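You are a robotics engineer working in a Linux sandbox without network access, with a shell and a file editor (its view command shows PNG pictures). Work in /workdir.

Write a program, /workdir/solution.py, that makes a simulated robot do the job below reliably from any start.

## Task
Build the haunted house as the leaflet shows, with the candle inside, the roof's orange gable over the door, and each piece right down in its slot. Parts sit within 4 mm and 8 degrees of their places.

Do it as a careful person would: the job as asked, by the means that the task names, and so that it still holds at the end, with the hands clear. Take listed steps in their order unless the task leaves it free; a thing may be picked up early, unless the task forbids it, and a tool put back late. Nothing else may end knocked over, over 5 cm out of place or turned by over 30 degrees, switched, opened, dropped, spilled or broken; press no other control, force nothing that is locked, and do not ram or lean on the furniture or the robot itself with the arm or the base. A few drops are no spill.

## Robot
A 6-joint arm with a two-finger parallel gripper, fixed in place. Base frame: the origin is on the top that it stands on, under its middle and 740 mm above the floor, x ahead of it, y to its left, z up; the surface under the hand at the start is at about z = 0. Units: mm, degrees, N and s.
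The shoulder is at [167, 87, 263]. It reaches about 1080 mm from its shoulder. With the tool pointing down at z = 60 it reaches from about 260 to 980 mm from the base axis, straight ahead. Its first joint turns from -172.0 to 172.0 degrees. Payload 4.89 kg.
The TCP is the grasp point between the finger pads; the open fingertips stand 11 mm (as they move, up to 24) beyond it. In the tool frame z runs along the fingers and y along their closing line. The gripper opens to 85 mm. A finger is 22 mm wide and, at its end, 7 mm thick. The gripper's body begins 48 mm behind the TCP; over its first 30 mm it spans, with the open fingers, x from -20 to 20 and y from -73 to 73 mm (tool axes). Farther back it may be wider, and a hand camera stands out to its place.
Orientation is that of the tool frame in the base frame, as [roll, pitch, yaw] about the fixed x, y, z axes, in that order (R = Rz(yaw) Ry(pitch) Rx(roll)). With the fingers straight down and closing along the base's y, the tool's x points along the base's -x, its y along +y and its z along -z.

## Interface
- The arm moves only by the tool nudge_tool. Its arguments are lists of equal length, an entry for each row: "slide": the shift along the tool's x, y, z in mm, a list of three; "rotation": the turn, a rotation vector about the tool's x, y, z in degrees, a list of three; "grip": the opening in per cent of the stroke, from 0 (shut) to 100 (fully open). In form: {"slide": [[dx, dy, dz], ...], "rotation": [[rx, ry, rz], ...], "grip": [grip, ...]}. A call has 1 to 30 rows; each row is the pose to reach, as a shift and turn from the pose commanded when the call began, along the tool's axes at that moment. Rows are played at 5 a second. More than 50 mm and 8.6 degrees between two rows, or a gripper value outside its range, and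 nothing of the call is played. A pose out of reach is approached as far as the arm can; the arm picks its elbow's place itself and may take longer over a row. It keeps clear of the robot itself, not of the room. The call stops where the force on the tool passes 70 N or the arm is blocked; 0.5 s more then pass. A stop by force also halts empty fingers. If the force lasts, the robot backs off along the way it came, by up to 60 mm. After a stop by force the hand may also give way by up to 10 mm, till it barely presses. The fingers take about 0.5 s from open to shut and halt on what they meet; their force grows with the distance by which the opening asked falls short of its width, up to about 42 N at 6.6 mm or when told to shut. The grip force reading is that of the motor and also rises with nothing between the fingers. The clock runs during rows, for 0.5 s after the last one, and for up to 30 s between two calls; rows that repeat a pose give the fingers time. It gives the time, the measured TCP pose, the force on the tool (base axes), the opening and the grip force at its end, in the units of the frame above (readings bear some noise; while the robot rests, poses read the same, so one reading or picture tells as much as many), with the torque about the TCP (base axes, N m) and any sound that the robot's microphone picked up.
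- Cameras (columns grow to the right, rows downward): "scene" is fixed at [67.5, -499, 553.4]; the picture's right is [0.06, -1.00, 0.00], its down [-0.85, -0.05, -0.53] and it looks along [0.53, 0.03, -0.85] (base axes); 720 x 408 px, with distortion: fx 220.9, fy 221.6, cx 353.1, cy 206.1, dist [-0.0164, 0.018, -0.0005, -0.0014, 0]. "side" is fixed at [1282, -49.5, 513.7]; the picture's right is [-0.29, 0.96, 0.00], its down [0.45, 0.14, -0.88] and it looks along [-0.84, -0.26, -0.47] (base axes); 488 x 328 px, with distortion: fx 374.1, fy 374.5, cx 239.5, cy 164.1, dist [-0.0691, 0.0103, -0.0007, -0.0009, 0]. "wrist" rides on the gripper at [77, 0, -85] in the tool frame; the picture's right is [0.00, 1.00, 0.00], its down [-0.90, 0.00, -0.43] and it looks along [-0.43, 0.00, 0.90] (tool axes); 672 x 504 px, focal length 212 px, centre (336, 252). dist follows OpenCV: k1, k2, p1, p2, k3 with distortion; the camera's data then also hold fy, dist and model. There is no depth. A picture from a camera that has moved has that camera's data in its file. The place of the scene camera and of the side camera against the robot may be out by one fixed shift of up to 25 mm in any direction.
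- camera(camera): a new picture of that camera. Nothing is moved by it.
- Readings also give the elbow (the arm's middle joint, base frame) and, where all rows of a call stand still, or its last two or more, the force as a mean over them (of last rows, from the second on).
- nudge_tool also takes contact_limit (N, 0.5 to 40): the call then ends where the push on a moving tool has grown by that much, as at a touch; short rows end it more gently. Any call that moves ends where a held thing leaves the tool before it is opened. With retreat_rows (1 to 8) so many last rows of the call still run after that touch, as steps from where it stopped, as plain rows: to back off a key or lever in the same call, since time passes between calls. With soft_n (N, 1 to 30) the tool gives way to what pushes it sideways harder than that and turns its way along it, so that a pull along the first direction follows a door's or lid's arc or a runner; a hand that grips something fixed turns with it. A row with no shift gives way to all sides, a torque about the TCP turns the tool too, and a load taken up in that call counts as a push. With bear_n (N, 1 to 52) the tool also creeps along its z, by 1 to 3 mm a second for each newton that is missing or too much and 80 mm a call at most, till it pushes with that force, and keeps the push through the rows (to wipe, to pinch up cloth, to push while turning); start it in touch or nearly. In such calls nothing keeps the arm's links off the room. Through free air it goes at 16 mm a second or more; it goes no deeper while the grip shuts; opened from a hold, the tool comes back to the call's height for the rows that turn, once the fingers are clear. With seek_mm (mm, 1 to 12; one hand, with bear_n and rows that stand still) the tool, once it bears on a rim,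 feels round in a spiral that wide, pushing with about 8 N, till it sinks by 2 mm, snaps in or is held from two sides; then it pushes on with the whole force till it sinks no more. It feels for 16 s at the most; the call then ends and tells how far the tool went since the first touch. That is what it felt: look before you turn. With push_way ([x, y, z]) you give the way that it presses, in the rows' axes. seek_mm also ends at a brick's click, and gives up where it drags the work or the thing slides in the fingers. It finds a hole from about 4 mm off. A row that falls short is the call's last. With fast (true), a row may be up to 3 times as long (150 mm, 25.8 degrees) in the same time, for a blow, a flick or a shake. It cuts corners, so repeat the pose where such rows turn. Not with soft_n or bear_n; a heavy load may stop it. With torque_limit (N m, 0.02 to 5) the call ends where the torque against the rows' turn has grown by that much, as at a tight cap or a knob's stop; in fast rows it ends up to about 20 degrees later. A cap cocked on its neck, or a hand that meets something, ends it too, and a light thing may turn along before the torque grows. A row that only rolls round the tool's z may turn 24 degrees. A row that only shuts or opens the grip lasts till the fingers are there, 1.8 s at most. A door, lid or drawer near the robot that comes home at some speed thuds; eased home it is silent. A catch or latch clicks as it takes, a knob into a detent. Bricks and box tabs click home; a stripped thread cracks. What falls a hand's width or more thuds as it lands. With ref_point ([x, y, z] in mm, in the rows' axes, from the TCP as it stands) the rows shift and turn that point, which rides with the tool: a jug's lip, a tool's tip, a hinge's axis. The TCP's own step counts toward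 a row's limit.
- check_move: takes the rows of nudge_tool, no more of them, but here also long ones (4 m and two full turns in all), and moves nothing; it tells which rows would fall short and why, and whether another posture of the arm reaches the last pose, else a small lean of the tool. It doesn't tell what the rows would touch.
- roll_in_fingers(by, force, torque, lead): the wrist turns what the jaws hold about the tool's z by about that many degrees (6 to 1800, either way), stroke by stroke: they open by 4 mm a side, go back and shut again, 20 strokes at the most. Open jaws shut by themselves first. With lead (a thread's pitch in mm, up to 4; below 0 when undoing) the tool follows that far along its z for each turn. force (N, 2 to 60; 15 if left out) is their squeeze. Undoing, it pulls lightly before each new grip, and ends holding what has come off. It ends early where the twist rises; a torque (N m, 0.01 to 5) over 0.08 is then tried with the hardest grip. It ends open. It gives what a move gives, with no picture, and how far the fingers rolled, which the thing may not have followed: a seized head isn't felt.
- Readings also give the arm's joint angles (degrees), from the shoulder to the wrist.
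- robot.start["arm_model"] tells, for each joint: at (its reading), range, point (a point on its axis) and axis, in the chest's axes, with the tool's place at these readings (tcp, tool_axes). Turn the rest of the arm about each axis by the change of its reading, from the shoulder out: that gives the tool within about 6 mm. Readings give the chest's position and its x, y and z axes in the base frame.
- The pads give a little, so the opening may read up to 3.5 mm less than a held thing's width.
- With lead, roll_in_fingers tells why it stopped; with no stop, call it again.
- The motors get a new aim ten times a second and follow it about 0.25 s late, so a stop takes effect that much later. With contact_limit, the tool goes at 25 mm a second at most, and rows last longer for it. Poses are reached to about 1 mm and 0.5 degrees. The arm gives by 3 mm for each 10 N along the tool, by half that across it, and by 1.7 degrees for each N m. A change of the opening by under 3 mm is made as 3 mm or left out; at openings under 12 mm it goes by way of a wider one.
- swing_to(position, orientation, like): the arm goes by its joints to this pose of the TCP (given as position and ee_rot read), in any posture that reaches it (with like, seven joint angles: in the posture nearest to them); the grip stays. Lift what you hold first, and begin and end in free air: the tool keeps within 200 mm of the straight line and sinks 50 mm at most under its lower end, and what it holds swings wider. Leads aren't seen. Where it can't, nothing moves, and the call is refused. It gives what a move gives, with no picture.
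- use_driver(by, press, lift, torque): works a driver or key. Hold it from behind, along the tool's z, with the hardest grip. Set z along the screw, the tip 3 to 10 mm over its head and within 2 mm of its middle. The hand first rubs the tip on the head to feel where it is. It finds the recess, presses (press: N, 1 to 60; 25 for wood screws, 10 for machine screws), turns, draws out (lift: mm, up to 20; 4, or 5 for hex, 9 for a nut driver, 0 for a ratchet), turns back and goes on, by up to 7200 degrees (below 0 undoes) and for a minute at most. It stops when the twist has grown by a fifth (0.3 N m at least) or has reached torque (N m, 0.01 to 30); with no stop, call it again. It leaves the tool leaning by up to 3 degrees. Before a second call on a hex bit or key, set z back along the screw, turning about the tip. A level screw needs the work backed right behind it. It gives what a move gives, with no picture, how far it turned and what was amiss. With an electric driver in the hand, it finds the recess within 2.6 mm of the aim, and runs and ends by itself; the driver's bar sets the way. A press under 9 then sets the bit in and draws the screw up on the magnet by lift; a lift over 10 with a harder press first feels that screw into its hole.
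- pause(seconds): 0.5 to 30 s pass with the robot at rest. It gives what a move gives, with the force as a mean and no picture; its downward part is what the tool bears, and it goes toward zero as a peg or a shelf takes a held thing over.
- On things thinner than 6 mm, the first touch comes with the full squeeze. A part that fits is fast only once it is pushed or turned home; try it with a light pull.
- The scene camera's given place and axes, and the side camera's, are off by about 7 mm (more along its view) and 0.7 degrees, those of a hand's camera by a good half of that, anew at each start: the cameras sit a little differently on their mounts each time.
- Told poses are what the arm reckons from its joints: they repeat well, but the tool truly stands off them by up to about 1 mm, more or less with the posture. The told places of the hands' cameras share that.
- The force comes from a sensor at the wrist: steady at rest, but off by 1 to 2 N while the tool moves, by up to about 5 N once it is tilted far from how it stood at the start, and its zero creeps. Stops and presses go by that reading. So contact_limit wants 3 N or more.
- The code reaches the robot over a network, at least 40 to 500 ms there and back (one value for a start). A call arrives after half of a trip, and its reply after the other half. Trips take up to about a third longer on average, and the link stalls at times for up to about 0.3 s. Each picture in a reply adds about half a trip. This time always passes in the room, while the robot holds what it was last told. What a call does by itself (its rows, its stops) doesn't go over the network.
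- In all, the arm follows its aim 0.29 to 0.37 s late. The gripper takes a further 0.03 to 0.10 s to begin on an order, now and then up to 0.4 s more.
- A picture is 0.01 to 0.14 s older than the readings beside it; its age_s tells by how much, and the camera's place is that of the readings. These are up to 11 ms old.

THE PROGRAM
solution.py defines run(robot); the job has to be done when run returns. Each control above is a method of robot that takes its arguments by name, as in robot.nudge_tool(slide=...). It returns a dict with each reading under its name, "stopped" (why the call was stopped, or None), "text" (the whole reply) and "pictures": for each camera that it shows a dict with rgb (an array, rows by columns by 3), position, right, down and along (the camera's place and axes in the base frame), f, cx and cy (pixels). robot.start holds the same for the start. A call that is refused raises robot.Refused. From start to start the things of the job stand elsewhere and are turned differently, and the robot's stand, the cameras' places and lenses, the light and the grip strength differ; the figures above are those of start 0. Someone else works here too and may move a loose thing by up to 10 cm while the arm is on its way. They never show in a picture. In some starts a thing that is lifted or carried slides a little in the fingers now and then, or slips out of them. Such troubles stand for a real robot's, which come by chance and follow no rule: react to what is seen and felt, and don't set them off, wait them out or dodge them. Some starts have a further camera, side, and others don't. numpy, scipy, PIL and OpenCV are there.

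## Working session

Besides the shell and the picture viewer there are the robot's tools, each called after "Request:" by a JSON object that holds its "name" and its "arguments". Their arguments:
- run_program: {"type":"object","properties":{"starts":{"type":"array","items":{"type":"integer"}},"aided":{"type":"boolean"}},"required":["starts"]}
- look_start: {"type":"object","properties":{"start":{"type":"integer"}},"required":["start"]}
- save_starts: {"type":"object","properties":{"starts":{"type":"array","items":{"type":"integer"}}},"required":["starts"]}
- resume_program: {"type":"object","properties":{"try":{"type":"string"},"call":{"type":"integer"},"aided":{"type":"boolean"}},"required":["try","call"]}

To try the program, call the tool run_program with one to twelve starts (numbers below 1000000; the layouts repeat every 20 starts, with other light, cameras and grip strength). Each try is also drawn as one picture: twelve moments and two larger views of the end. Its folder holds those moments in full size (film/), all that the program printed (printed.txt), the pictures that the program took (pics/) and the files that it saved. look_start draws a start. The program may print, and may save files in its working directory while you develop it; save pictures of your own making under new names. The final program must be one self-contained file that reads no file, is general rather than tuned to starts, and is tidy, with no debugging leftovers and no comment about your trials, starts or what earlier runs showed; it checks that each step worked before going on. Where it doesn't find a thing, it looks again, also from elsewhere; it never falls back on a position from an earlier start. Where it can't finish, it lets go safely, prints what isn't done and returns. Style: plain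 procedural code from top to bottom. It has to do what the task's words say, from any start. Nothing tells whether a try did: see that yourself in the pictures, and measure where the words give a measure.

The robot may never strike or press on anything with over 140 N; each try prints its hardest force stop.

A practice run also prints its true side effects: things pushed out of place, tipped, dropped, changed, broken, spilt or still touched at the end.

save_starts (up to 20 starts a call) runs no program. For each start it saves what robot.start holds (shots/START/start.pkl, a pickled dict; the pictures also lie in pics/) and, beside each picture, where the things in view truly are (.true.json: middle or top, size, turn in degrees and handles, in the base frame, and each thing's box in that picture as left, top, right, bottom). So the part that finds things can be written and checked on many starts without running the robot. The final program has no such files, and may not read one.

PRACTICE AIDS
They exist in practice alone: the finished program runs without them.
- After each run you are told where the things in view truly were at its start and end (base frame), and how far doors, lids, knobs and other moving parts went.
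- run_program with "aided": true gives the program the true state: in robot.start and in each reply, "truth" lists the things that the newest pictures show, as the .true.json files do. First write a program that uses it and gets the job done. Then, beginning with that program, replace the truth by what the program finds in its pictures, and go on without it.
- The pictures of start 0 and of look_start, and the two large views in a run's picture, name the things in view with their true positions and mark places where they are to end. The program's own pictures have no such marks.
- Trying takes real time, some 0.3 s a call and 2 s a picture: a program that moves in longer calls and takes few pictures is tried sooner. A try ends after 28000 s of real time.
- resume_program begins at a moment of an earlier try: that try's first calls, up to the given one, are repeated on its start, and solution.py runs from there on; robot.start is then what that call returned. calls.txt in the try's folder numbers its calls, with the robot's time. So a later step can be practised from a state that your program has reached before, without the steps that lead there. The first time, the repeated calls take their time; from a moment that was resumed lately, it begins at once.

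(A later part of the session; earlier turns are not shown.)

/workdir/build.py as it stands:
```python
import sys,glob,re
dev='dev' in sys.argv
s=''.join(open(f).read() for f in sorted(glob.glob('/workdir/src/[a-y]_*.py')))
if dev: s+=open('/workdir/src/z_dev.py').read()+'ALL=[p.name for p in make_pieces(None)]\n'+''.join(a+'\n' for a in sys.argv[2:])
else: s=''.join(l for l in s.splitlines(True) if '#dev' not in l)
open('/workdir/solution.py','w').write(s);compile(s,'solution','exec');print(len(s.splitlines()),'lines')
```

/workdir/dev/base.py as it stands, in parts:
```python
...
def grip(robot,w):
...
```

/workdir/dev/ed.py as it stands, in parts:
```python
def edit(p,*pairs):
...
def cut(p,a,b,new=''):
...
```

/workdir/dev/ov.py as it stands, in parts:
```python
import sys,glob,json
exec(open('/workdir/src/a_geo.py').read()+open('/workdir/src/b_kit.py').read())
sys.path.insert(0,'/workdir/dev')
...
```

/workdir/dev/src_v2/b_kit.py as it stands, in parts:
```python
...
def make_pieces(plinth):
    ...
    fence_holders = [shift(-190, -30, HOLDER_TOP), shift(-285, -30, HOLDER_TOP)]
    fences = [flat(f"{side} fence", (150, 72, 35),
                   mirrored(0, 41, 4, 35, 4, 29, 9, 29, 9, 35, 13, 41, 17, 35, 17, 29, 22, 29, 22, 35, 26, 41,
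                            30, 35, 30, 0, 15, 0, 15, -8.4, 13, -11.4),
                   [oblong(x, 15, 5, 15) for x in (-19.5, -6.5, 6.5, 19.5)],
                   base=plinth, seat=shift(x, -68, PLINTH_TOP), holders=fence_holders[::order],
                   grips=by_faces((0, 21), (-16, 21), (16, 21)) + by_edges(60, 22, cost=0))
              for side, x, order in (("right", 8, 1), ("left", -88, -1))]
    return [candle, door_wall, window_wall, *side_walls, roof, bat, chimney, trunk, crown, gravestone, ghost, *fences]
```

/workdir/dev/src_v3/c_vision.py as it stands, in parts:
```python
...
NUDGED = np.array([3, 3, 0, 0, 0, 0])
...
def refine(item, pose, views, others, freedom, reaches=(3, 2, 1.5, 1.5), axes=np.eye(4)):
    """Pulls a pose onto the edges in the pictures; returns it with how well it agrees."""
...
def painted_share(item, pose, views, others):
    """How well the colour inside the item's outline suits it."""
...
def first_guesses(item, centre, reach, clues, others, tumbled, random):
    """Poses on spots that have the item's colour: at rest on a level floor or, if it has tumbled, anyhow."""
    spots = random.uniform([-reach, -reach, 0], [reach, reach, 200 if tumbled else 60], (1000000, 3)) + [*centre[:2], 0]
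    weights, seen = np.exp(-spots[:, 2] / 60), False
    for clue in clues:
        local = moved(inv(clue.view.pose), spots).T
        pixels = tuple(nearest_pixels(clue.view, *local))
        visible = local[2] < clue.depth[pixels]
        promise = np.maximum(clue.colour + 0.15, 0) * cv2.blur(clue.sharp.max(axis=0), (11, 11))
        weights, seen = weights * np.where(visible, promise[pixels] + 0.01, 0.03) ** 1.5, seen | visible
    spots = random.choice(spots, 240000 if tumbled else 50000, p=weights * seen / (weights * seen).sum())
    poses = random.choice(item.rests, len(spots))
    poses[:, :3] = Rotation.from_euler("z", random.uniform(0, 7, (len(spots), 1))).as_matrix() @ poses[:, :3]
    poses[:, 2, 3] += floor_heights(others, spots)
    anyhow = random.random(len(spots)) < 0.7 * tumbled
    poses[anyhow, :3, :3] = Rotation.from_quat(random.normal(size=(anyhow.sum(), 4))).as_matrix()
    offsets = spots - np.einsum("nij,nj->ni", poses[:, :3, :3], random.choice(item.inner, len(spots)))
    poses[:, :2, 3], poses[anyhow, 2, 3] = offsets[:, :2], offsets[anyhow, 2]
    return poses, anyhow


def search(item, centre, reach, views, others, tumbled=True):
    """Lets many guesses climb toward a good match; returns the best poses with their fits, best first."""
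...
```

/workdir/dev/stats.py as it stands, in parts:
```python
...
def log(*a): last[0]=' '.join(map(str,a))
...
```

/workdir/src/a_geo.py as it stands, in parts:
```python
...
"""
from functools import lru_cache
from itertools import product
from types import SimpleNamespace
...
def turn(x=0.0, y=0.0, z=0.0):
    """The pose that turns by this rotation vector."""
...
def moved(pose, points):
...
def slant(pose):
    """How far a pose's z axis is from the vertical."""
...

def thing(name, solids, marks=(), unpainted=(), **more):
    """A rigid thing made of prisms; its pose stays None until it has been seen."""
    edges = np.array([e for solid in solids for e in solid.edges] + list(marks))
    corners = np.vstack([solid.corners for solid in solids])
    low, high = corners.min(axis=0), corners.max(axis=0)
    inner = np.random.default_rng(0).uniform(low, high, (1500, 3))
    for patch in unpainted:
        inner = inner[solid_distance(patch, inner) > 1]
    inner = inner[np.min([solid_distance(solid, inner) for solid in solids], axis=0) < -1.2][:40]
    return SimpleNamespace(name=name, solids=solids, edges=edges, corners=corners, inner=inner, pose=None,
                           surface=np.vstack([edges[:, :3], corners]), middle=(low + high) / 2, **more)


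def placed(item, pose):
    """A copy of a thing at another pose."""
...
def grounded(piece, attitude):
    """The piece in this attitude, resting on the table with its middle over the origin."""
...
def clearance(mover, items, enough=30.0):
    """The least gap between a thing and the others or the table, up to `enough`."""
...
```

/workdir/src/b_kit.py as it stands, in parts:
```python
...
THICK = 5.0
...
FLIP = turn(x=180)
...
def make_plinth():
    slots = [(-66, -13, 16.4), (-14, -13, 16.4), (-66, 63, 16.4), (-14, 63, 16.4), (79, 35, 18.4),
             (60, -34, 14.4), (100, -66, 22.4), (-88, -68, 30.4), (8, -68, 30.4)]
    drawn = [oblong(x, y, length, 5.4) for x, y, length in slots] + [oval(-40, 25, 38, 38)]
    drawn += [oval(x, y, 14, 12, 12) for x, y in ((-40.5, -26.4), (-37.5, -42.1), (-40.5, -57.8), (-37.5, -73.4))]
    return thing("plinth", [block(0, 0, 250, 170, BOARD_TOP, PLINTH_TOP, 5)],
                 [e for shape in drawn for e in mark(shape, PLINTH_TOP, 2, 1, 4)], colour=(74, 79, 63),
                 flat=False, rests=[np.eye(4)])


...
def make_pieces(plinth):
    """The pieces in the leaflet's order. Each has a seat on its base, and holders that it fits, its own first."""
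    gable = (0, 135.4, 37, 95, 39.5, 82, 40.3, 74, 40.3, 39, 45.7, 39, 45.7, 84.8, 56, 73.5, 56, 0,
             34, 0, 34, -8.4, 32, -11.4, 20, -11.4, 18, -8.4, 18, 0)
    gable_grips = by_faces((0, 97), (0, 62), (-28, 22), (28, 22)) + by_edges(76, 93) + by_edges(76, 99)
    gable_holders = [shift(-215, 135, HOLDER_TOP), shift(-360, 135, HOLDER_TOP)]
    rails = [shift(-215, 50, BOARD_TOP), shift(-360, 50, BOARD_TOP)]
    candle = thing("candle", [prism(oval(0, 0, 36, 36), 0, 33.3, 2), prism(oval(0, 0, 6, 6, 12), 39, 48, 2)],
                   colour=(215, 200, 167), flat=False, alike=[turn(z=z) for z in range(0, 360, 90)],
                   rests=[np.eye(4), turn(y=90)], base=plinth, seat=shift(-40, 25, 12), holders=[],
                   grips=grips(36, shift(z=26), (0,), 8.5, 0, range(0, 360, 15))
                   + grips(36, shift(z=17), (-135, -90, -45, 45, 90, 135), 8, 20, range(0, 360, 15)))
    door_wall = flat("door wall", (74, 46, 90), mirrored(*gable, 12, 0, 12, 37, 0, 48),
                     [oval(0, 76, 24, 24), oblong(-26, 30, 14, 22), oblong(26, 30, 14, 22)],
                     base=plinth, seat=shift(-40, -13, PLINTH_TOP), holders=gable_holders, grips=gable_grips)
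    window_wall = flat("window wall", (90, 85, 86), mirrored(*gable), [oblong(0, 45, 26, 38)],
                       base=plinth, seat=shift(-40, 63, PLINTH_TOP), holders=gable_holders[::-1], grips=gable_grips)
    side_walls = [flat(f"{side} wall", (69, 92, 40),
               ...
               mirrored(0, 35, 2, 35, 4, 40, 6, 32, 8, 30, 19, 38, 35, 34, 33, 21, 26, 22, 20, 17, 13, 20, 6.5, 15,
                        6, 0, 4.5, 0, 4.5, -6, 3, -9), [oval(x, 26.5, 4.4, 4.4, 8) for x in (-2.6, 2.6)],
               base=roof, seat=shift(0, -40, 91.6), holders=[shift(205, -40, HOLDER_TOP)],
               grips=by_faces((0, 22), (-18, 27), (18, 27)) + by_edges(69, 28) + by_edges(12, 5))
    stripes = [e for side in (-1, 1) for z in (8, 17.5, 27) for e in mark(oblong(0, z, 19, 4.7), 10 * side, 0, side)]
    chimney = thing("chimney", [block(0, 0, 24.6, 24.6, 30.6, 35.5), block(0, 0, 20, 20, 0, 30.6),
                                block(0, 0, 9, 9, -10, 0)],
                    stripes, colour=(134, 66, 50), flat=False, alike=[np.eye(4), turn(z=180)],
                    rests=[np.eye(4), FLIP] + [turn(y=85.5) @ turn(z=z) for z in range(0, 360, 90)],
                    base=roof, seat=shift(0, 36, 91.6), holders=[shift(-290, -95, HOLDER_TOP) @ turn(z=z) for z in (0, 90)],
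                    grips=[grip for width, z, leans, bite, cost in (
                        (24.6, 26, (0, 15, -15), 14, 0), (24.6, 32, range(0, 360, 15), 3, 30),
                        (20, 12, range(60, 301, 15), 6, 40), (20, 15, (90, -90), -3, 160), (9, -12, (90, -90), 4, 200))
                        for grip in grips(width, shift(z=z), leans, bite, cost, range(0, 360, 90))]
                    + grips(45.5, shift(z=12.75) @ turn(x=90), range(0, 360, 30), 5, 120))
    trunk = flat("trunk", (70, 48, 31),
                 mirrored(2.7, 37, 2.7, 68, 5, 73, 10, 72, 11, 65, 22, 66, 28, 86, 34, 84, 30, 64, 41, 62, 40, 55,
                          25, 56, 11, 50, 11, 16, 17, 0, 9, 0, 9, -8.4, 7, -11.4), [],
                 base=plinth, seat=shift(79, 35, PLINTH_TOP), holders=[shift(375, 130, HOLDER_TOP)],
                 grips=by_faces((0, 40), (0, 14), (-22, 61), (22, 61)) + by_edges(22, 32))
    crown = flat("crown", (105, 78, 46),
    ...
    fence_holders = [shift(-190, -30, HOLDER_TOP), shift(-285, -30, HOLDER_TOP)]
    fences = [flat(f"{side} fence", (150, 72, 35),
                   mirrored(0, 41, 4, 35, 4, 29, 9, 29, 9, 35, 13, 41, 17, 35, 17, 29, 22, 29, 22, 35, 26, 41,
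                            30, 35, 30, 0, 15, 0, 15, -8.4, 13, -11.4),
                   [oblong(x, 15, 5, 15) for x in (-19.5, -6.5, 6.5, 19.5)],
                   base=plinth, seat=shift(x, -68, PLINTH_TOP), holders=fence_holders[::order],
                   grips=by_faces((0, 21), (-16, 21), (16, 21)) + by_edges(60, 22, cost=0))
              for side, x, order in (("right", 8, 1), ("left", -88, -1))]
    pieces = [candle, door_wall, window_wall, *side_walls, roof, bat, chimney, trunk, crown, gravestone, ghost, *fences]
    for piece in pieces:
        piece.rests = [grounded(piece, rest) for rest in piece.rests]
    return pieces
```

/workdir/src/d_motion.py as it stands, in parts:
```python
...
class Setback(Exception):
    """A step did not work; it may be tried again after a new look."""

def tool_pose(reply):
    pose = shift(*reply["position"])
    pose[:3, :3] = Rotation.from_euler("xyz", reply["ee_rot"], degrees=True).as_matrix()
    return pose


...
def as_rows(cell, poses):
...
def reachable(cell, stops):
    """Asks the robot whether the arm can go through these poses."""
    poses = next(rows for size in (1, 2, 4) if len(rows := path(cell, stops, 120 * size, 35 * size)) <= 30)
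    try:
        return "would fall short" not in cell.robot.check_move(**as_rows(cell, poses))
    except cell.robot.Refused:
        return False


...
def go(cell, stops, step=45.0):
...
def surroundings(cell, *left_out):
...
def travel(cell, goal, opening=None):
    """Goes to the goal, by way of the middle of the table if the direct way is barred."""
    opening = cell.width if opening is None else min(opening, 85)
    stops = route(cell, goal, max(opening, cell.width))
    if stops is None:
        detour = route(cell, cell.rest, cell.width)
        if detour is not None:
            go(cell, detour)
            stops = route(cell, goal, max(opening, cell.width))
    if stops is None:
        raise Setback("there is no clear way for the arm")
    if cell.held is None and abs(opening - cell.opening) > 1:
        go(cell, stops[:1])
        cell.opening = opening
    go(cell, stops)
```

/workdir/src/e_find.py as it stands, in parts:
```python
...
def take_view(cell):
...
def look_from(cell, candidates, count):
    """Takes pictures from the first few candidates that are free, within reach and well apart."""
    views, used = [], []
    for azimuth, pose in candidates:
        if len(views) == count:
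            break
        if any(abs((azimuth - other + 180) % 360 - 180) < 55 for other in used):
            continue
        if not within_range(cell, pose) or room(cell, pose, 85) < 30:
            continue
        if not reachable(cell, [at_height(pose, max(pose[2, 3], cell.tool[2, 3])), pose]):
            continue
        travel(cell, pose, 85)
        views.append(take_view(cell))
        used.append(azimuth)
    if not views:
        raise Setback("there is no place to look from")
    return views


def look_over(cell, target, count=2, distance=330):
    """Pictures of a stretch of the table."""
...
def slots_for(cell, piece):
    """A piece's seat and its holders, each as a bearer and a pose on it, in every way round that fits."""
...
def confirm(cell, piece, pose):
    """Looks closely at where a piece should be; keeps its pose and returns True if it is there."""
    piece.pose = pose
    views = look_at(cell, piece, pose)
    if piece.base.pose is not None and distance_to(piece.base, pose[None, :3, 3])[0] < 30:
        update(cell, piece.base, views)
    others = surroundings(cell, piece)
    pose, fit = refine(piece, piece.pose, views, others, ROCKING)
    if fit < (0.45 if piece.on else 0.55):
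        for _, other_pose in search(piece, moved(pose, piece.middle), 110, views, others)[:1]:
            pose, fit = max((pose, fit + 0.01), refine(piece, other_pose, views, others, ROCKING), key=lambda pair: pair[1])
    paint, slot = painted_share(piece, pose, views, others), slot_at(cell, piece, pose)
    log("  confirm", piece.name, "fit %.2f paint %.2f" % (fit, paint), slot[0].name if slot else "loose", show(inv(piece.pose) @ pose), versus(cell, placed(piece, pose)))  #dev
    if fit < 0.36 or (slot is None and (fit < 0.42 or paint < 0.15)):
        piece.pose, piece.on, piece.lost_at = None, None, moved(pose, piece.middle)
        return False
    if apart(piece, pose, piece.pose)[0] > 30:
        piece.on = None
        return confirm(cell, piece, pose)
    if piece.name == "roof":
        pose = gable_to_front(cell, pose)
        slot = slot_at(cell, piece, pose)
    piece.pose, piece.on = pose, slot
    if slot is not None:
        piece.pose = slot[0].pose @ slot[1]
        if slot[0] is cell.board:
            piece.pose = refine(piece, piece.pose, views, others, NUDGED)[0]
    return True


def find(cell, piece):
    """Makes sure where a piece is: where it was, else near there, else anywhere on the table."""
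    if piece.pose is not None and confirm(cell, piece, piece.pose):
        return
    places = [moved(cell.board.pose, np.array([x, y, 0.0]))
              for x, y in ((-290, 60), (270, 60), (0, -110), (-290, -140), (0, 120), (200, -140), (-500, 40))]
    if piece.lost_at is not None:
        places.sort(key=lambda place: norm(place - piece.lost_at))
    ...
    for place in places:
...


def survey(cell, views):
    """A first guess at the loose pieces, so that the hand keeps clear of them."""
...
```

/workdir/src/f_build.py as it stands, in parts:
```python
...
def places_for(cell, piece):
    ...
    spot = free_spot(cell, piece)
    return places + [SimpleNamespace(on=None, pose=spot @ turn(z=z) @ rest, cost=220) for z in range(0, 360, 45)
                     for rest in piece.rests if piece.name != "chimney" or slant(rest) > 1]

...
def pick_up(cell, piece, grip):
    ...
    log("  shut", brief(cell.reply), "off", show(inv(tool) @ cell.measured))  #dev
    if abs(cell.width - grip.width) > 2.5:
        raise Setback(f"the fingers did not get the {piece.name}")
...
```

```bash
cd /workdir && python - <<'E'
exec(open('dev/ed.py').read())
edit('b_kit.py',("rests=[np.eye(4), turn(y=90)], base=plinth","rests=[np.eye(4)], also_found=[turn(y=90)], base=plinth"),
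("rests=[np.eye(4), FLIP] + [turn(y=85.5) @ turn(z=z) for z in range(0, 360, 90)],","rests=[turn(y=85.5) @ turn(z=z) for z in range(0, 360, 90)], also_found=[np.eye(4), np.eye(4), FLIP],"),
("(20, 12, range(60, 301, 15), 6, 40), (20, 15, (90, -90), -3, 160)","(20, 15, (90, -90), 7, 30), (20, 12, range(60, 301, 15), 1, 60), (20, 15, (90, -90), -3, 160),\n                        "),
("                        , (9, -12","                        (9, -12"),
('''    for piece in pieces:
        piece.rests = [grounded(piece, rest) for rest in piece.rests]
    return pieces''','''    return pieces'''),
('''    pieces = [candle, door_wall, window_wall, *side_walls, roof, bat, chimney, trunk, crown, gravestone, ghost, *fences]
    return pieces''','''    return [candle, door_wall, window_wall, *side_walls, roof, bat, chimney, trunk, crown, gravestone, ghost, *fences]'''),
("flat=False, rests=[np.eye(4)])","flat=False, rests=[np.eye(4)])"))
edit('a_geo.py',('def thing(name, solids, marks=(), unpainted=(), **more):','def thing(name, solids, marks=(), unpainted=(), also_found=(), **more):'),
("middle=(low + high) / 2, **more)","middle=(low + high) / 2,\n                           also_found=also_found, **more)"))
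edit('c_vision.py',("    poses = random.choice(item.rests, len(spots))\n","    poses = random.choice([grounded(item, rest) for rest in (*item.rests, *item.also_found)], len(spots))\n"))
edit('f_build.py',('''    return places + [SimpleNamespace(on=None, pose=spot @ turn(z=z) @ rest, cost=220) for z in range(0, 360, 45)
                     for rest in piece.rests if piece.name != "chimney" or slant(rest) > 1]''',
'''    return places + [SimpleNamespace(on=None, pose=spot @ turn(z=z) @ grounded(piece, rest),
                                     cost=380 if piece.flat and abs(rest[2, 1]) < 0.5 else 220)
                     for z in range(0, 360, 45) for rest in piece.rests]'''))
E
grep -n "grounded\|rests" src/*.py | cut -c1-170; git -C /workdir status >/dev/null 2>&1; grep -n "def grounded" -A5 dev/src_v3/a_geo.py
```

```text
src/a_geo.py:145:def grounded(piece, attitude):
src/b_kit.py:73:                 alike=[np.eye(4), turn(z=180)], rests=[turn(x=90), turn(x=-90), *stands],
src/b_kit.py:84:                 flat=False, rests=[np.eye(4)])
src/b_kit.py:118:                   rests=[np.eye(4)], also_found=[turn(y=90)], base=plinth, seat=shift(-40, 25, 12), holders=[],
src/b_kit.py:140:                 rests=[np.eye(4), turn(x=90), turn(x=-90), turn(y=125), turn(y=-125)],
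src/b_kit.py:154:                    rests=[turn(y=85.5) @ turn(z=z) for z in range(0, 360, 90)], also_found=[np.eye(4), np.eye(4), FLIP],
src/c_vision.py:261:    poses = random.choice([grounded(item, rest) for rest in (*item.rests, *item.also_found)], len(spots))
src/d_motion.py:112:        # The arm rests a little off its aim, so the aim is only drawn part of the way to the reading.
src/f_build.py:26:    return places + [SimpleNamespace(on=None, pose=spot @ turn(z=z) @ grounded(piece, rest),
src/f_build.py:28:                     for z in range(0, 360, 45) for rest in piece.rests]
src/f_build.py:245:    downs = np.array([rest[2, :3] for rest in piece.rests[:2 if piece.flat else None]])
src/f_build.py:248:        tool = spot @ grounded(piece, attitude) @ inv(cell.hold)
142:def grounded(piece, attitude):
143-    """The piece in this attitude, resting on the table with its middle over the origin."""
144-    x, y, _ = moved(attitude, piece.middle)
145-    return shift(-x, -y, -moved(attitude, piece.corners)[:, 2].min()) @ attitude
146-
147-
```

```bash
cd /workdir && python - <<'E'
exec(open('dev/ed.py').read())
edit('b_kit.py',('''    return [candle, door_wall, window_wall, *side_walls, roof, bat, chimney, trunk, crown, gravestone, ghost, *fences]''',
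'''    pieces = [candle, door_wall, window_wall, *side_walls, roof, bat, chimney, trunk, crown, gravestone, ghost, *fences]
    for piece in pieces:
        piece.rests, piece.also_found = ([grounded(piece, way) for way in ways] for ways in (piece.rests, piece.also_found))
    return pieces'''))
edit('c_vision.py',("random.choice([grounded(item, rest) for rest in (*item.rests, *item.also_found)], len(spots))","random.choice([*item.rests, *item.also_found], len(spots))"))
edit('f_build.py',("pose=spot @ turn(z=z) @ grounded(piece, rest),","pose=spot @ turn(z=z) @ rest,"),
("    if abs(cell.width - grip.width) > 2.5:","    if not -3 < cell.width - grip.width < (2.5 if grip.width == THICK else 6):"))
edit('e_find.py',("    if fit < (0.45 if piece.on else 0.55):","    if fit < 0.45 or piece.on is None:"),
('''    if not views:
        raise Setback("there is no place to look from")
    return views''','''    return views'''),
('''        travel(cell, pose, 85)
        views.append(take_view(cell))
''','''        if not travel(cell, pose, 85):
            continue
        views.append(take_view(cell))
'''))
E
grep -n "travel(\|look_from(\|look_over(\|look_at(" src/*.py | cut -c1-150
```

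```text
src/d_motion.py:169:def travel(cell, goal, opening=None):
src/e_find.py:20:def look_from(cell, candidates, count):
src/e_find.py:32:        if not travel(cell, pose, 85):
src/e_find.py:39:def look_over(cell, target, count=2, distance=330):
src/e_find.py:42:    return look_from(cell, [(front + side, viewpoint(cell, target, front + side, 25, distance + extra))
src/e_find.py:46:def look_at(cell, item, pose, count=2):
src/e_find.py:59:    return look_from(cell, [entry[1:] for entry in rated], count)
src/e_find.py:70:        travel(cell, pose, 85)
src/e_find.py:82:            views += look_from(cell, [(azimuth, viewpoint(cell, target, azimuth + veer, slope, distance + extra))
src/e_find.py:99:        views = views + look_over(cell, moved(board.pose, np.array(target)))
src/e_find.py:135:    view, = look_from(cell, [(way, viewpoint(cell, target, way, slope, 270)) for slope in (45, 33) for way in ways], 1)
src/e_find.py:162:    views = look_at(cell, piece, pose)
src/e_find.py:199:        views = look_over(cell, place, 3)
src/e_find.py:224:    views = look_over(cell, moved(cell.plinth.pose, np.array([0, 0, 70.0])), 3)
src/f_build.py:172:    travel(cell, tool @ shift(z=-STANDOFF), grip.width + SPREAD)
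src/f_build.py:225:    travel(cell, shift(z=rise) @ place.pose @ inv(cell.hold))
src/f_build.py:255:            travel(cell, shift(z=40) @ tool)
src/f_build.py:331:        travel(cell, cell.rest)
```

```bash
cd /workdir && python - <<'E'
exec(open('dev/ed.py').read())
edit('a_geo.py',("from functools import lru_cache\n","from contextlib import suppress\nfrom functools import lru_cache\n"))
edit('d_motion.py',('''def tool_pose(reply):''','''class NoWay(Setback):
    """The arm cannot get to where it was meant to go."""


def tool_pose(reply):'''),
('raise Setback("there is no clear way for the arm")','raise NoWay("there is no clear way for the arm")'),
('''        return "would fall short" not in cell.robot.check_move(**as_rows(cell, poses))
''','''        text = cell.robot.check_move(**as_rows(cell, poses))  #dev
        if "would fall short" in text: log("     short:", stops[-1][:3, 3].round(), text[:230].replace("\\n", " "))  #dev
        return "would fall short" not in text  #dev
        return "would fall short" not in cell.robot.check_move(**as_rows(cell, poses))
'''))
edit('e_find.py',('''        if not travel(cell, pose, 85):
            continue
        views.append(take_view(cell))
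        used.append(azimuth)
    return views''','''        with suppress(NoWay):
            travel(cell, pose, 85)
            views.append(take_view(cell))
            used.append(azimuth)
    if not views:
        raise NoWay("there is no place to look from")
    return views'''))
cut('e_find.py','def find(cell, piece):','def survey(',
'''def look_for(cell, piece, place):
    """Searches a stretch of the table for a piece; tells whether it was found."""
    views, others = look_over(cell, place, 3), surroundings(cell)
    found = search(piece, place, 260, views, others)
    for bearer, slot in slots_for(cell, piece):
        if clearance(placed(piece, bearer.pose @ slot), surroundings(cell, cell.board, cell.plinth, bearer), 3) > -2:
            pose, fit = refine(piece, bearer.pose @ slot, views, others, NUDGED)
            if fit > max(found[0][0] if found else 0, 0.45) and painted_share(piece, pose, views, others) > 0.3:
                found.insert(0, (fit, pose))
    log("  search", piece.name, cell.count, place.round(), [round(float(f), 2) for f, _ in found[:4]])  #dev
    return bool(found) and found[0][0] > 0.3 and confirm(cell, piece, found[0][1])


def find(cell, piece):
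    """Makes sure where a piece is: where it was, else near there, else anywhere on the table."""
    with suppress(NoWay):
        if piece.pose is not None and confirm(cell, piece, piece.pose):
            return
    places = np.array([[-290, 60], [270, 60], [0, -110], [-290, -140], [0, 120], [200, -140], [-480, 40], [-100, -300]])
    if piece.lost_at is not None:
        near = np.clip(moved(inv(cell.board.pose), piece.lost_at)[:2], places.min(axis=0), (400, 150))
        places = [near, *places[np.argsort(norm(places - near, axis=1))]]
    for x, y in places:
        piece.pose = piece.on = None
        with suppress(NoWay):
            if look_for(cell, piece, moved(cell.board.pose, np.array([x, y, 0.0]))):
                return
    raise Setback(f"the {piece.name} was not found")


''')
E
export OMP_NUM_THREADS=1 OPENBLAS_NUM_THREADS=1; python build.py dev; python dev/stats.py 1 "range(110,168)" > /tmp/o1 2>&1 & python dev/stats.py 2 "[17,18,28,29,85,97,98,*range(112,168)]" > /tmp/o2 2>&1; wait; cat /tmp/o1 /tmp/o2 | grep -o " ok. \| lay \| FAIL " | sort | uniq -c; grep "FAIL\|lay\|Error" /tmp/o1 /tmp/o2 | cut -c1-120
```

```text
1547 lines
      5  FAIL 
      3  lay 
     72  ok1 
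     29  ok2 
     12  ok3 
/tmp/o1:119 12 door wall lay 5 [-321, 66, 54] n_z 0.34 129 tested 267 LAY 624 w5 lean 21
/tmp/o1:123 12 window wall lay 4 [-181, 74, 55] n_z 0.54 101 tested 187 LAY 314 w5 lean 33
/tmp/o1:128 12 left wall FAIL 7 [-278, 19, 31] n_z 0.81 54 
/tmp/o1:163 12 right fence FAIL 3 [22, -27, 53] n_z 0.30 90 
/tmp/o1:166 12 left fence lay 2 [-240, -29, 36] n_z 0.00 90 tested 136 LAY 18 w5 lean 0
/tmp/o2:18 7 left wall FAIL 5 [-260, 12, 31] n_z 0.80 53 
/tmp/o2:28 7 chimney FAIL 1 [-146, -70, 17] n_z -1.00 86 
/tmp/o2:97 5 gravestone FAIL 5 [-41, -35, 26] n_z -1.00 90 
```

Request:
{"name": "run_program", "arguments": {"starts": [62,52,60,64], "aided": true}}

```text
start 62: the program crashed; ended at 174 s after 117 calls; force stops 0; side effects: none; picture: runs/024_start62/film.png
truly, at the start (base frame, mm): house plinth middle [491.0, 61.0, 15.0], turned -135.0 degrees; door wall middle [738.0, 117.0, 80.0], turned -135.0 degrees; window wall middle [841.0, 220.0, 80.0], turned -135.0 degrees; side wall middle [678.0, 177.0, 45.0], turned -135.0 degrees; side wall middle [781.0, 280.0, 45.0], turned -135.0 degrees; flameless candle middle [536.0, 298.0, 32.0], turned -101.0 degrees; house roof middle [399.0, -180.0, 52.0], turned -135.0 degrees; chimney middle [748.0, 467.0, 11.0], turned -36.0 degrees; wooden bat middle [317.0, -56.0, 33.0], turned -135.0 degrees; tree trunk middle [317.0, -296.0, 55.0], turned -135.0 degrees; tree crown middle [254.0, -233.0, 68.0], turned -135.0 degrees; picket fence middle [604.0, 216.0, 33.0], turned -135.0 degrees; picket fence middle [671.0, 284.0, 33.0], turned -135.0 degrees; gravestone middle [735.0, 347.0, 33.0], turned -135.0 degrees; wooden ghost middle [250.0, -123.0, 40.0], turned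 -135.0 degrees; house board middle [505.0, 47.0, 9.0], turned -135.0 degrees
truly, at the end (base frame, mm): house plinth middle [490.0, 61.0, 15.0], turned -135.0 degrees; door wall middle [509.0, 98.0, 86.0], turned -135.0 degrees; window wall middle [841.0, 220.0, 80.0], turned -135.0 degrees; side wall middle [678.0, 177.0, 45.0], turned -135.0 degrees; side wall middle [781.0, 280.0, 45.0], turned -135.0 degrees; flameless candle middle [536.0, 72.0, 38.0], turned -107.0 degrees; house roof middle [399.0, -180.0, 52.0], turned -135.0 degrees; chimney middle [748.0, 467.0, 11.0], turned -36.0 degrees; wooden bat middle [317.0, -56.0, 33.0], turned -135.0 degrees; tree trunk middle [317.0, -296.0, 55.0], turned -135.0 degrees; tree crown middle [254.0, -233.0, 68.0], turned -135.0 degrees; picket fence middle [604.0, 216.0, 33.0], turned -135.0 degrees; picket fence middle [671.0, 284.0, 33.0], turned -135.0 degrees; gravestone middle [735.0, 347.0, 33.0], turned -135.0 degrees; wooden ghost middle [250.0, -123.0, 40.0], turned -135.0 degrees; haunted house leaflet middle [696.0, -144.0, 133.0], turned -135.0 degrees
Traceback (most recent call last):
  File "solution.py", line 1489, in run
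    build(cell)
    ~~~~~^^^^^^
  File "solution.py", line 1453, in build
    work_on(cell, piece)
    ~~~~~~~^^^^^^^^^^^^^
  File "solution.py", line 1424, in work_on
    find(cell, piece)
    ~~~~^^^^^^^^^^^^^
  File "solution.py", line 1100, in find
    if piece.pose is not None and confirm(cell, piece, piece.pose):
                                  ~~~~~~~^^^^^^^^^^^^^^^^^^^^^^^^^
  File "solution.py", line 1057, in confirm
    views = look_at(cell, piece, pose)
  File "solution.py", line 954, in look_at
    return look_from(cell, [entry[1:] for entry in rated], count)
  File "solution.py", line 923, in look_from
    if not reachable(cell, [at_height(pose, max(pose[2, 3], cell.tool[2, 3])), pose]):
           ~~~~~~~~~^^^^^^^^^^^^^^^^^^^^^^^^^^^^^^^^^^^^^^^^^^^^^^^^^^^^^^^^^^^^^^^^^
  File "solution.py", line 806, in reachable
    if "would fall short" in text: log("     short:", stops[-1][:3, 3].round(), text[:230].replace("\n", " "))  #dev
                                                                                ~~~~^^^^^^
KeyError: slice(None, 230, None)

start 52: the program crashed; ended at 182 s after 116 calls; force stops 0; side effects: none; picture: runs/024_start52/film.png
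truly, at the start (base frame, mm): house plinth middle [455.0, 25.0, 15.0], turned -135.0 degrees; door wall middle [703.0, 82.0, 80.0], turned -135.0 degrees; window wall middle [805.0, 185.0, 80.0], turned -135.0 degrees; side wall middle [643.0, 142.0, 45.0], turned -135.0 degrees; side wall middle [745.0, 245.0, 45.0], turned -135.0 degrees; flameless candle middle [439.0, 223.0, 30.0], turned 178.0 degrees; house roof middle [343.0, -224.0, 52.0], turned -45.0 degrees; chimney middle [632.0, 313.0, 29.0], turned 107.0 degrees; wooden bat middle [282.0, -91.0, 33.0], turned -135.0 degrees; tree trunk middle [282.0, -332.0, 55.0], turned -135.0 degrees; tree crown middle [218.0, -268.0, 68.0], turned -135.0 degrees; picket fence middle [569.0, 181.0, 33.0], turned -135.0 degrees; picket fence middle [636.0, 248.0, 33.0], turned -135.0 degrees; gravestone middle [699.0, 312.0, 33.0], turned -135.0 degrees; wooden ghost middle [215.0, -158.0, 40.0], turned -135.0 degrees; haunted house leaflet middle [660.0, -179.0, 133.0], turned -135.0 degrees
truly, at the end (base frame, mm): house plinth middle [455.0, 25.0, 15.0], turned -135.0 degrees; door wall middle [474.0, 63.0, 86.0], turned -135.0 degrees; window wall middle [805.0, 185.0, 80.0], turned -135.0 degrees; side wall middle [643.0, 142.0, 45.0], turned -135.0 degrees; side wall middle [745.0, 245.0, 45.0], turned -135.0 degrees; flameless candle middle [501.0, 37.0, 38.0], turned -175.0 degrees; house roof middle [343.0, -224.0, 52.0], turned -45.0 degrees; chimney middle [632.0, 313.0, 29.0], turned 107.0 degrees; wooden bat middle [282.0, -91.0, 33.0], turned -135.0 degrees; tree trunk middle [282.0, -332.0, 55.0], turned -135.0 degrees; tree crown middle [218.0, -268.0, 68.0], turned -135.0 degrees; picket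 fence middle [569.0, 181.0, 33.0], turned -135.0 degrees; picket fence middle [636.0, 248.0, 33.0], turned -135.0 degrees; gravestone middle [699.0, 312.0, 33.0], turned -135.0 degrees; wooden ghost middle [215.0, -158.0, 40.0], turned -135.0 degrees; house board middle [470.0, 11.0, 9.0], turned -135.0 degrees
Traceback (most recent call last):
  File "solution.py", line 1489, in run
    build(cell)
    ~~~~~^^^^^^
  File "solution.py", line 1453, in build
    work_on(cell, piece)
    ~~~~~~~^^^^^^^^^^^^^
  File "solution.py", line 1424, in work_on
    find(cell, piece)
    ~~~~^^^^^^^^^^^^^
  File "solution.py", line 1100, in find
    if piece.pose is not None and confirm(cell, piece, piece.pose):
                                  ~~~~~~~^^^^^^^^^^^^^^^^^^^^^^^^^
  File "solution.py", line 1057, in confirm
    views = look_at(cell, piece, pose)
  File "solution.py", line 954, in look_at
    return look_from(cell, [entry[1:] for entry in rated], count)
  File "solution.py", line 923, in look_from
    if not reachable(cell, [at_height(pose, max(pose[2, 3], cell.tool[2, 3])), pose]):
           ~~~~~~~~~^^^^^^^^^^^^^^^^^^^^^^^^^^^^^^^^^^^^^^^^^^^^^^^^^^^^^^^^^^^^^^^^^
  File "solution.py", line 806, in reachable
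    if "would fall short" in text: log("     short:", stops[-1][:3, 3].round(), text[:230].replace("\n", " "))  #dev
                                                                                ~~~~^^^^^^
KeyError: slice(None, 230, None)

start 60: the program crashed; ended at 144 s after 81 calls; force stops 0; side effects: none; picture: runs/024_start60/film.png
truly, at the start (base frame, mm): house plinth middle [490.0, -254.0, 15.0], turned 180.0 degrees; door wall middle [705.0, -389.0, 80.0], turned 180.0 degrees; window wall middle [850.0, -389.0, 80.0], turned -180.0 degrees; side wall middle [705.0, -304.0, 45.0], turned 180.0 degrees; side wall middle [850.0, -304.0, 45.0], turned 180.0 degrees; flameless candle middle [533.0, -99.0, 29.0], turned 120.0 degrees; house roof middle [255.0, -359.0, 52.0], turned 180.0 degrees; chimney middle [736.0, -146.0, 29.0], turned 3.0 degrees; wooden bat middle [285.0, -214.0, 33.0], turned 180.0 degrees; tree trunk middle [115.0, -384.0, 55.0], turned 180.0 degrees; tree crown middle [115.0, -294.0, 68.0], turned -180.0 degrees; picket fence middle [680.0, -224.0, 33.0], turned 180.0 degrees; picket fence middle [775.0, -224.0, 33.0], turned 180.0 degrees; gravestone middle [865.0, -224.0, 33.0], turned 180.0 degrees; wooden ghost middle [190.0, -214.0, 40.0], turned 180.0 degrees
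truly, at the end (base frame, mm): house plinth middle [490.0, -254.0, 15.0], turned -180.0 degrees; door wall middle [705.0, -389.0, 80.0], turned 180.0 degrees; window wall middle [850.0, -389.0, 80.0], turned 180.0 degrees; side wall middle [705.0, -304.0, 45.0], turned 180.0 degrees; side wall middle [850.0, -304.0, 45.0], turned 180.0 degrees; flameless candle middle [530.0, -279.0, 38.0], turned 146.0 degrees; house roof middle [255.0, -359.0, 52.0], turned 180.0 degrees; chimney middle [736.0, -146.0, 29.0], turned 3.0 degrees; wooden bat middle [285.0, -214.0, 33.0], turned 180.0 degrees; tree trunk middle [115.0, -384.0, 55.0], turned 180.0 degrees; tree crown middle [115.0, -294.0, 68.0], turned -180.0 degrees; picket fence middle [680.0, -224.0, 33.0], turned 180.0 degrees; picket fence middle [775.0, -224.0, 33.0], turned 180.0 degrees; gravestone middle [865.0, -224.0, 33.0], turned 180.0 degrees; wooden ghost middle [190.0, -214.0, 40.0], turned 180.0 degrees; house board middle [490.0, -274.0, 9.0], turned 180.0 degrees
Traceback (most recent call last):
  File "solution.py", line 1489, in run
    build(cell)
    ~~~~~^^^^^^
  File "solution.py", line 1453, in build
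    work_on(cell, piece)
    ~~~~~~~^^^^^^^^^^^^^
  File "solution.py", line 1424, in work_on
    find(cell, piece)
    ~~~~^^^^^^^^^^^^^
  File "solution.py", line 1100, in find
    if piece.pose is not None and confirm(cell, piece, piece.pose):
                                  ~~~~~~~^^^^^^^^^^^^^^^^^^^^^^^^^
  File "solution.py", line 1057, in confirm
    views = look_at(cell, piece, pose)
  File "solution.py", line 954, in look_at
    return look_from(cell, [entry[1:] for entry in rated], count)
  File "solution.py", line 923, in look_from
    if not reachable(cell, [at_height(pose, max(pose[2, 3], cell.tool[2, 3])), pose]):
           ~~~~~~~~~^^^^^^^^^^^^^^^^^^^^^^^^^^^^^^^^^^^^^^^^^^^^^^^^^^^^^^^^^^^^^^^^^
  File "solution.py", line 806, in reachable
    if "would fall short" in text: log("     short:", stops[-1][:3, 3].round(), text[:230].replace("\n", " "))  #dev
                                                                                ~~~~^^^^^^
KeyError: slice(None, 230, None)

start 64: the program crashed; ended at 212 s after 142 calls; force stops 0; side effects: none; picture: runs/024_start64/film.png
truly, at the start (base frame, mm): house plinth middle [440.0, -304.0, 15.0], turned 180.0 degrees; door wall middle [655.0, -439.0, 80.0], turned 180.0 degrees; window wall middle [800.0, -439.0, 80.0], turned 180.0 degrees; side wall middle [655.0, -354.0, 45.0], turned 180.0 degrees; side wall middle [800.0, -354.0, 45.0], turned 180.0 degrees; flameless candle middle [636.0, -167.0, 32.0], turned -161.0 degrees; house roof middle [205.0, -409.0, 52.0], turned 180.0 degrees; chimney middle [728.0, -148.0, 12.0], turned 106.0 degrees; wooden bat middle [235.0, -264.0, 33.0], turned 180.0 degrees; tree trunk middle [65.0, -434.0, 55.0], turned 180.0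 degrees; tree crown middle [65.0, -344.0, 68.0], turned -180.0 degrees; picket fence middle [630.0, -274.0, 33.0], turned 180.0 degrees; picket fence middle [725.0, -274.0, 33.0], turned 180.0 degrees; gravestone middle [815.0, -274.0, 33.0], turned 180.0 degrees; wooden ghost middle [140.0, -264.0, 40.0], turned 180.0 degrees; house board middle [440.0, -324.0, 9.0], turned 180.0 degrees
truly, at the end (base frame, mm): house plinth middle [440.0, -304.0, 15.0], turned -180.0 degrees; door wall middle [480.0, -291.0, 86.0], turned 180.0 degrees; window wall middle [480.0, -367.0, 86.0], turned 180.0 degrees; side wall middle [655.0, -354.0, 45.0], turned -180.0 degrees; side wall middle [800.0, -354.0, 45.0], turned -180.0 degrees; flameless candle middle [479.0, -328.0, 38.0], turned 171.0 degrees; house roof middle [205.0, -409.0, 52.0], turned -180.0 degrees; chimney middle [728.0, -148.0, 12.0], turned 106.0 degrees; wooden bat middle [235.0, -264.0, 33.0], turned -180.0 degrees; tree trunk middle [65.0, -434.0, 55.0], turned -180.0 degrees; tree crown middle [65.0, -344.0, 68.0], turned -180.0 degrees; picket fence middle [630.0, -274.0, 33.0], turned -180.0 degrees; picket fence middle [725.0, -274.0, 33.0], turned -180.0 degrees; gravestone middle [815.0, -274.0, 33.0], turned -180.0 degrees; wooden ghost middle [140.0, -264.0, 40.0], turned -180.0 degrees; haunted house leaflet middle [440.0, -594.0, 133.0], turned -180.0 degrees
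Traceback (most recent call last):
  File "solution.py", line 1489, in run
    build(cell)
    ~~~~~^^^^^^
  File "solution.py", line 1453, in build
    work_on(cell, piece)
    ~~~~~~~^^^^^^^^^^^^^
  File "solution.py", line 1424, in work_on
    find(cell, piece)
    ~~~~^^^^^^^^^^^^^
  File "solution.py", line 1100, in find
    if piece.pose is not None and confirm(cell, piece, piece.pose):
                                  ~~~~~~~^^^^^^^^^^^^^^^^^^^^^^^^^
  File "solution.py", line 1057, in confirm
    views = look_at(cell, piece, pose)
  File "solution.py", line 954, in look_at
    return look_from(cell, [entry[1:] for entry in rated], count)
  File "solution.py", line 923, in look_from
    if not reachable(cell, [at_height(pose, max(pose[2, 3], cell.tool[2, 3])), pose]):
           ~~~~~~~~~^^^^^^^^^^^^^^^^^^^^^^^^^^^^^^^^^^^^^^^^^^^^^^^^^^^^^^^^^^^^^^^^^
  File "solution.py", line 806, in reachable
    if "would fall short" in text: log("     short:", stops[-1][:3, 3].round(), text[:230].replace("\n", " "))  #dev
                                                                                ~~~~^^^^^^
KeyError: slice(None, 230, None)
```

```bash
cd /workdir && sed -i 's/text\[:230\].replace/str(text["would fall short"])[:200].replace/' src/d_motion.py && python build.py dev && python -m pyflakes solution.py 2>/dev/null | head
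```

```text
1547 lines
```

Request:
{"name": "run_program", "arguments": {"starts": [62,52,60,64], "aided": true}}

```text
start 62: the program ran to its end; ended at 1925 s after 5243 calls; force stops 0; side effects: none; picture: runs/025_start62/film.png
truly, at the start (base frame, mm): house plinth middle [491.0, 61.0, 15.0], turned -135.0 degrees; door wall middle [738.0, 117.0, 80.0], turned -135.0 degrees; window wall middle [841.0, 220.0, 80.0], turned -135.0 degrees; side wall middle [678.0, 177.0, 45.0], turned -135.0 degrees; side wall middle [781.0, 280.0, 45.0], turned -135.0 degrees; flameless candle middle [536.0, 298.0, 32.0], turned -101.0 degrees; house roof middle [399.0, -180.0, 52.0], turned -135.0 degrees; chimney middle [748.0, 467.0, 11.0], turned -36.0 degrees; wooden bat middle [317.0, -56.0, 33.0], turned -135.0 degrees; tree trunk middle [317.0, -296.0, 55.0], turned -135.0 degrees; tree crown middle [254.0, -233.0, 68.0], turned -135.0 degrees; picket fence middle [604.0, 216.0, 33.0], turned -135.0 degrees; picket fence middle [671.0, 284.0, 33.0], turned -135.0 degrees; gravestone middle [735.0, 347.0, 33.0], turned -135.0 degrees; wooden ghost middle [250.0, -123.0, 40.0], turned -135.0 degrees; house board middle [505.0, 47.0, 9.0], turned -135.0 degrees
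truly, at the end (base frame, mm): house plinth middle [493.0, 60.0, 15.0], turned -135.0 degrees; door wall middle [512.0, 97.0, 86.0], turned -135.0 degrees; window wall middle [566.0, 44.0, 86.0], turned -135.0 degrees; side wall middle [508.0, 40.0, 63.0], turned 135.0 degrees; side wall middle [569.0, 101.0, 63.0], turned 135.0 degrees; flameless candle middle [538.0, 71.0, 38.0], turned -82.0 degrees; house roof middle [539.0, 70.0, 130.0], turned -135.0 degrees; chimney middle [565.0, 45.0, 189.0], turned -135.0 degrees; wooden bat middle [511.0, 99.0, 191.0], turned -135.0 degrees; tree trunk middle [461.0, -21.0, 61.0], turned -135.0 degrees; tree crown middle [461.0, -21.0, 86.0], turned 135.0 degrees; picket fence middle [439.0, 102.0, 39.0], turned 45.0 degrees; picket fence middle [506.0, 170.0, 39.0], turned -134.0 degrees; gravestone middle [375.0, 35.0, 39.0], turned -135.0 degrees; wooden ghost middle [251.0, -124.0, 40.0], turned 45.0 degrees; house board middle [506.0, 46.0, 9.0], turned -135.0 degrees
Setback: there is no clear way for the arm.
Setback: the ghost does not stay in its seat.
The house is built.

start 52: the program ran to its end; ended at 1797 s after 3682 calls; force stops 1, the hardest at 70 N; side effects: none; picture: runs/025_start52/film.png
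truly, at the start (base frame, mm): house plinth middle [455.0, 25.0, 15.0], turned -135.0 degrees; door wall middle [703.0, 82.0, 80.0], turned -135.0 degrees; window wall middle [805.0, 185.0, 80.0], turned -135.0 degrees; side wall middle [643.0, 142.0, 45.0], turned -135.0 degrees; side wall middle [745.0, 245.0, 45.0], turned -135.0 degrees; flameless candle middle [439.0, 223.0, 30.0], turned 178.0 degrees; house roof middle [343.0, -224.0, 52.0], turned -45.0 degrees; chimney middle [632.0, 313.0, 29.0], turned 107.0 degrees; wooden bat middle [282.0, -91.0, 33.0], turned -135.0 degrees; tree trunk middle [282.0, -332.0, 55.0], turned -135.0 degrees; tree crown middle [218.0, -268.0, 68.0], turned -135.0 degrees; picket fence middle [569.0, 181.0, 33.0], turned -135.0 degrees; picket fence middle [636.0, 248.0, 33.0], turned -135.0 degrees; gravestone middle [699.0, 312.0, 33.0], turned -135.0 degrees; wooden ghost middle [215.0, -158.0, 40.0], turned -135.0 degrees; haunted house leaflet middle [660.0, -179.0, 133.0], turned -135.0 degrees
truly, at the end (base frame, mm): house plinth middle [465.0, 17.0, 15.0], turned -135.0 degrees; door wall middle [484.0, 54.0, 86.0], turned -135.0 degrees; window wall middle [538.0, 1.0, 86.0], turned -135.0 degrees; side wall middle [481.0, -3.0, 63.0], turned -45.0 degrees; side wall middle [541.0, 58.0, 63.0], turned 136.0 degrees; flameless candle middle [510.0, 28.0, 38.0], turned 136.0 degrees; house roof middle [511.0, 27.0, 130.0], turned -135.0 degrees; chimney middle [537.0, 2.0, 189.0], turned 46.0 degrees; wooden bat middle [483.0, 56.0, 191.0], turned -135.0 degrees; tree trunk middle [435.0, -64.0, 61.0], turned -135.0 degrees; tree crown middle [435.0, -64.0, 86.0], turned -45.0 degrees; picket fence middle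 [411.0, 59.0, 39.0], turned -134.0 degrees; picket fence middle [478.0, 127.0, 39.0], turned -134.0 degrees; gravestone middle [347.0, -9.0, 39.0], turned -135.0 degrees; wooden ghost middle [315.0, 98.0, 3.0], turned -16.0 degrees; house board middle [481.0, 0.0, 9.0], turned -134.0 degrees
Setback: the candle is no longer where it was.
Setback: the arm was stopped on its way.
Setback: the fingers did not get the ghost.
Setback: the fingers did not get the ghost.
Setback: the fingers did not get the ghost.
Setback: the fingers did not get the ghost.
Setback: the fingers did not get the ghost.
The house is built.

start 60: the program ran to its end; ended at 1037 s after 676 calls; force stops 0; side effects: none; picture: runs/025_start60/film.png
truly, at the start (base frame, mm): house plinth middle [490.0, -254.0, 15.0], turned 180.0 degrees; door wall middle [705.0, -389.0, 80.0], turned 180.0 degrees; window wall middle [850.0, -389.0, 80.0], turned -180.0 degrees; side wall middle [705.0, -304.0, 45.0], turned 180.0 degrees; side wall middle [850.0, -304.0, 45.0], turned 180.0 degrees; flameless candle middle [533.0, -99.0, 29.0], turned 120.0 degrees; house roof middle [255.0, -359.0, 52.0], turned 180.0 degrees; chimney middle [736.0, -146.0, 29.0], turned 3.0 degrees; wooden bat middle [285.0, -214.0, 33.0], turned 180.0 degrees; tree trunk middle [115.0, -384.0, 55.0], turned 180.0 degrees; tree crown middle [115.0, -294.0, 68.0], turned -180.0 degrees; picket fence middle [680.0, -224.0, 33.0], turned 180.0 degrees; picket fence middle [775.0, -224.0, 33.0], turned 180.0 degrees; gravestone middle [865.0, -224.0, 33.0], turned 180.0 degrees; wooden ghost middle [190.0, -214.0, 40.0], turned 180.0 degrees
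truly, at the end (base frame, mm): house plinth middle [490.0, -253.0, 15.0], turned -180.0 degrees; door wall middle [530.0, -240.0, 86.0], turned -180.0 degrees; window wall middle [530.0, -316.0, 86.0], turned -180.0 degrees; side wall middle [487.0, -278.0, 63.0], turned 90.0 degrees; side wall middle [573.0, -278.0, 63.0], turned 90.0 degrees; flameless candle middle [529.0, -278.0, 38.0], turned 118.0 degrees; house roof middle [530.0, -278.0, 130.0], turned -180.0 degrees; chimney middle [531.0, -314.0, 189.0], turned 1.0 degrees; wooden bat middle [530.0, -238.0, 191.0], turned -180.0 degrees; tree trunk middle [411.0, -289.0, 61.0], turned -180.0 degrees; tree crown middle [411.0, -289.0, 86.0], turned -90.0 degrees; picket fence middle [482.0, -185.0, 39.0], turned 0.0 degrees; picket fence middle [578.0, -185.0, 39.0], turned -180.0 degrees; gravestone middle [390.0, -188.0, 39.0], turned -180.0 degrees; wooden ghost middle [429.0, -220.0, 46.0], turned -180.0 degrees; house board middle [490.0, -274.0, 9.0], turned -180.0 degrees
The house is built.

start 64: the program ran to its end; ended at 1631 s after 1625 calls; force stops 0; side effects: none; picture: runs/025_start64/film.png
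truly, at the start (base frame, mm): house plinth middle [440.0, -304.0, 15.0], turned 180.0 degrees; door wall middle [655.0, -439.0, 80.0], turned 180.0 degrees; window wall middle [800.0, -439.0, 80.0], turned 180.0 degrees; side wall middle [655.0, -354.0, 45.0], turned 180.0 degrees; side wall middle [800.0, -354.0, 45.0], turned 180.0 degrees; flameless candle middle [636.0, -167.0, 32.0], turned -161.0 degrees; house roof middle [205.0, -409.0, 52.0], turned 180.0 degrees; chimney middle [728.0, -148.0, 12.0], turned 106.0 degrees; wooden bat middle [235.0, -264.0, 33.0], turned 180.0 degrees; tree trunk middle [65.0, -434.0, 55.0], turned 180.0 degrees; tree crown middle [65.0, -344.0, 68.0], turned -180.0 degrees; picket fence middle [630.0, -274.0, 33.0], turned 180.0 degrees; picket fence middle [725.0, -274.0, 33.0], turned 180.0 degrees; gravestone middle [815.0, -274.0, 33.0], turned 180.0 degrees; wooden ghost middle [140.0, -264.0, 40.0], turned 180.0 degrees; house board middle [440.0, -324.0, 9.0], turned 180.0 degrees
truly, at the end (base frame, mm): house plinth middle [438.0, -304.0, 15.0], turned -180.0 degrees; door wall middle [479.0, -292.0, 86.0], turned -180.0 degrees; window wall middle [479.0, -367.0, 86.0], turned -180.0 degrees; side wall middle [435.0, -330.0, 63.0], turned 90.0 degrees; side wall middle [521.0, -329.0, 63.0], turned 90.0 degrees; flameless candle middle [478.0, -330.0, 38.0], turned -148.0 degrees; house roof middle [479.0, -332.0, 130.0], turned -180.0 degrees; chimney middle [479.0, -368.0, 189.0], turned 0.0 degrees; wooden bat middle [478.0, -292.0, 191.0], turned -180.0 degrees; tree trunk middle [359.0, -339.0, 61.0], turned -180.0 degrees; tree crown middle [359.0, -339.0, 86.0], turned -90.0 degrees; picket fence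 middle [430.0, -236.0, 39.0], turned 0.0 degrees; picket fence middle [526.0, -236.0, 39.0], turned -180.0 degrees; gravestone middle [338.0, -238.0, 39.0], turned 180.0 degrees; wooden ghost middle [379.0, -270.0, 46.0], turned -180.0 degrees; house board middle [440.0, -324.0, 9.0], turned 180.0 degrees
Setback: the door wall slipped out of the fingers.
Setback: the chimney would not go down into its place.
The house is built.
```

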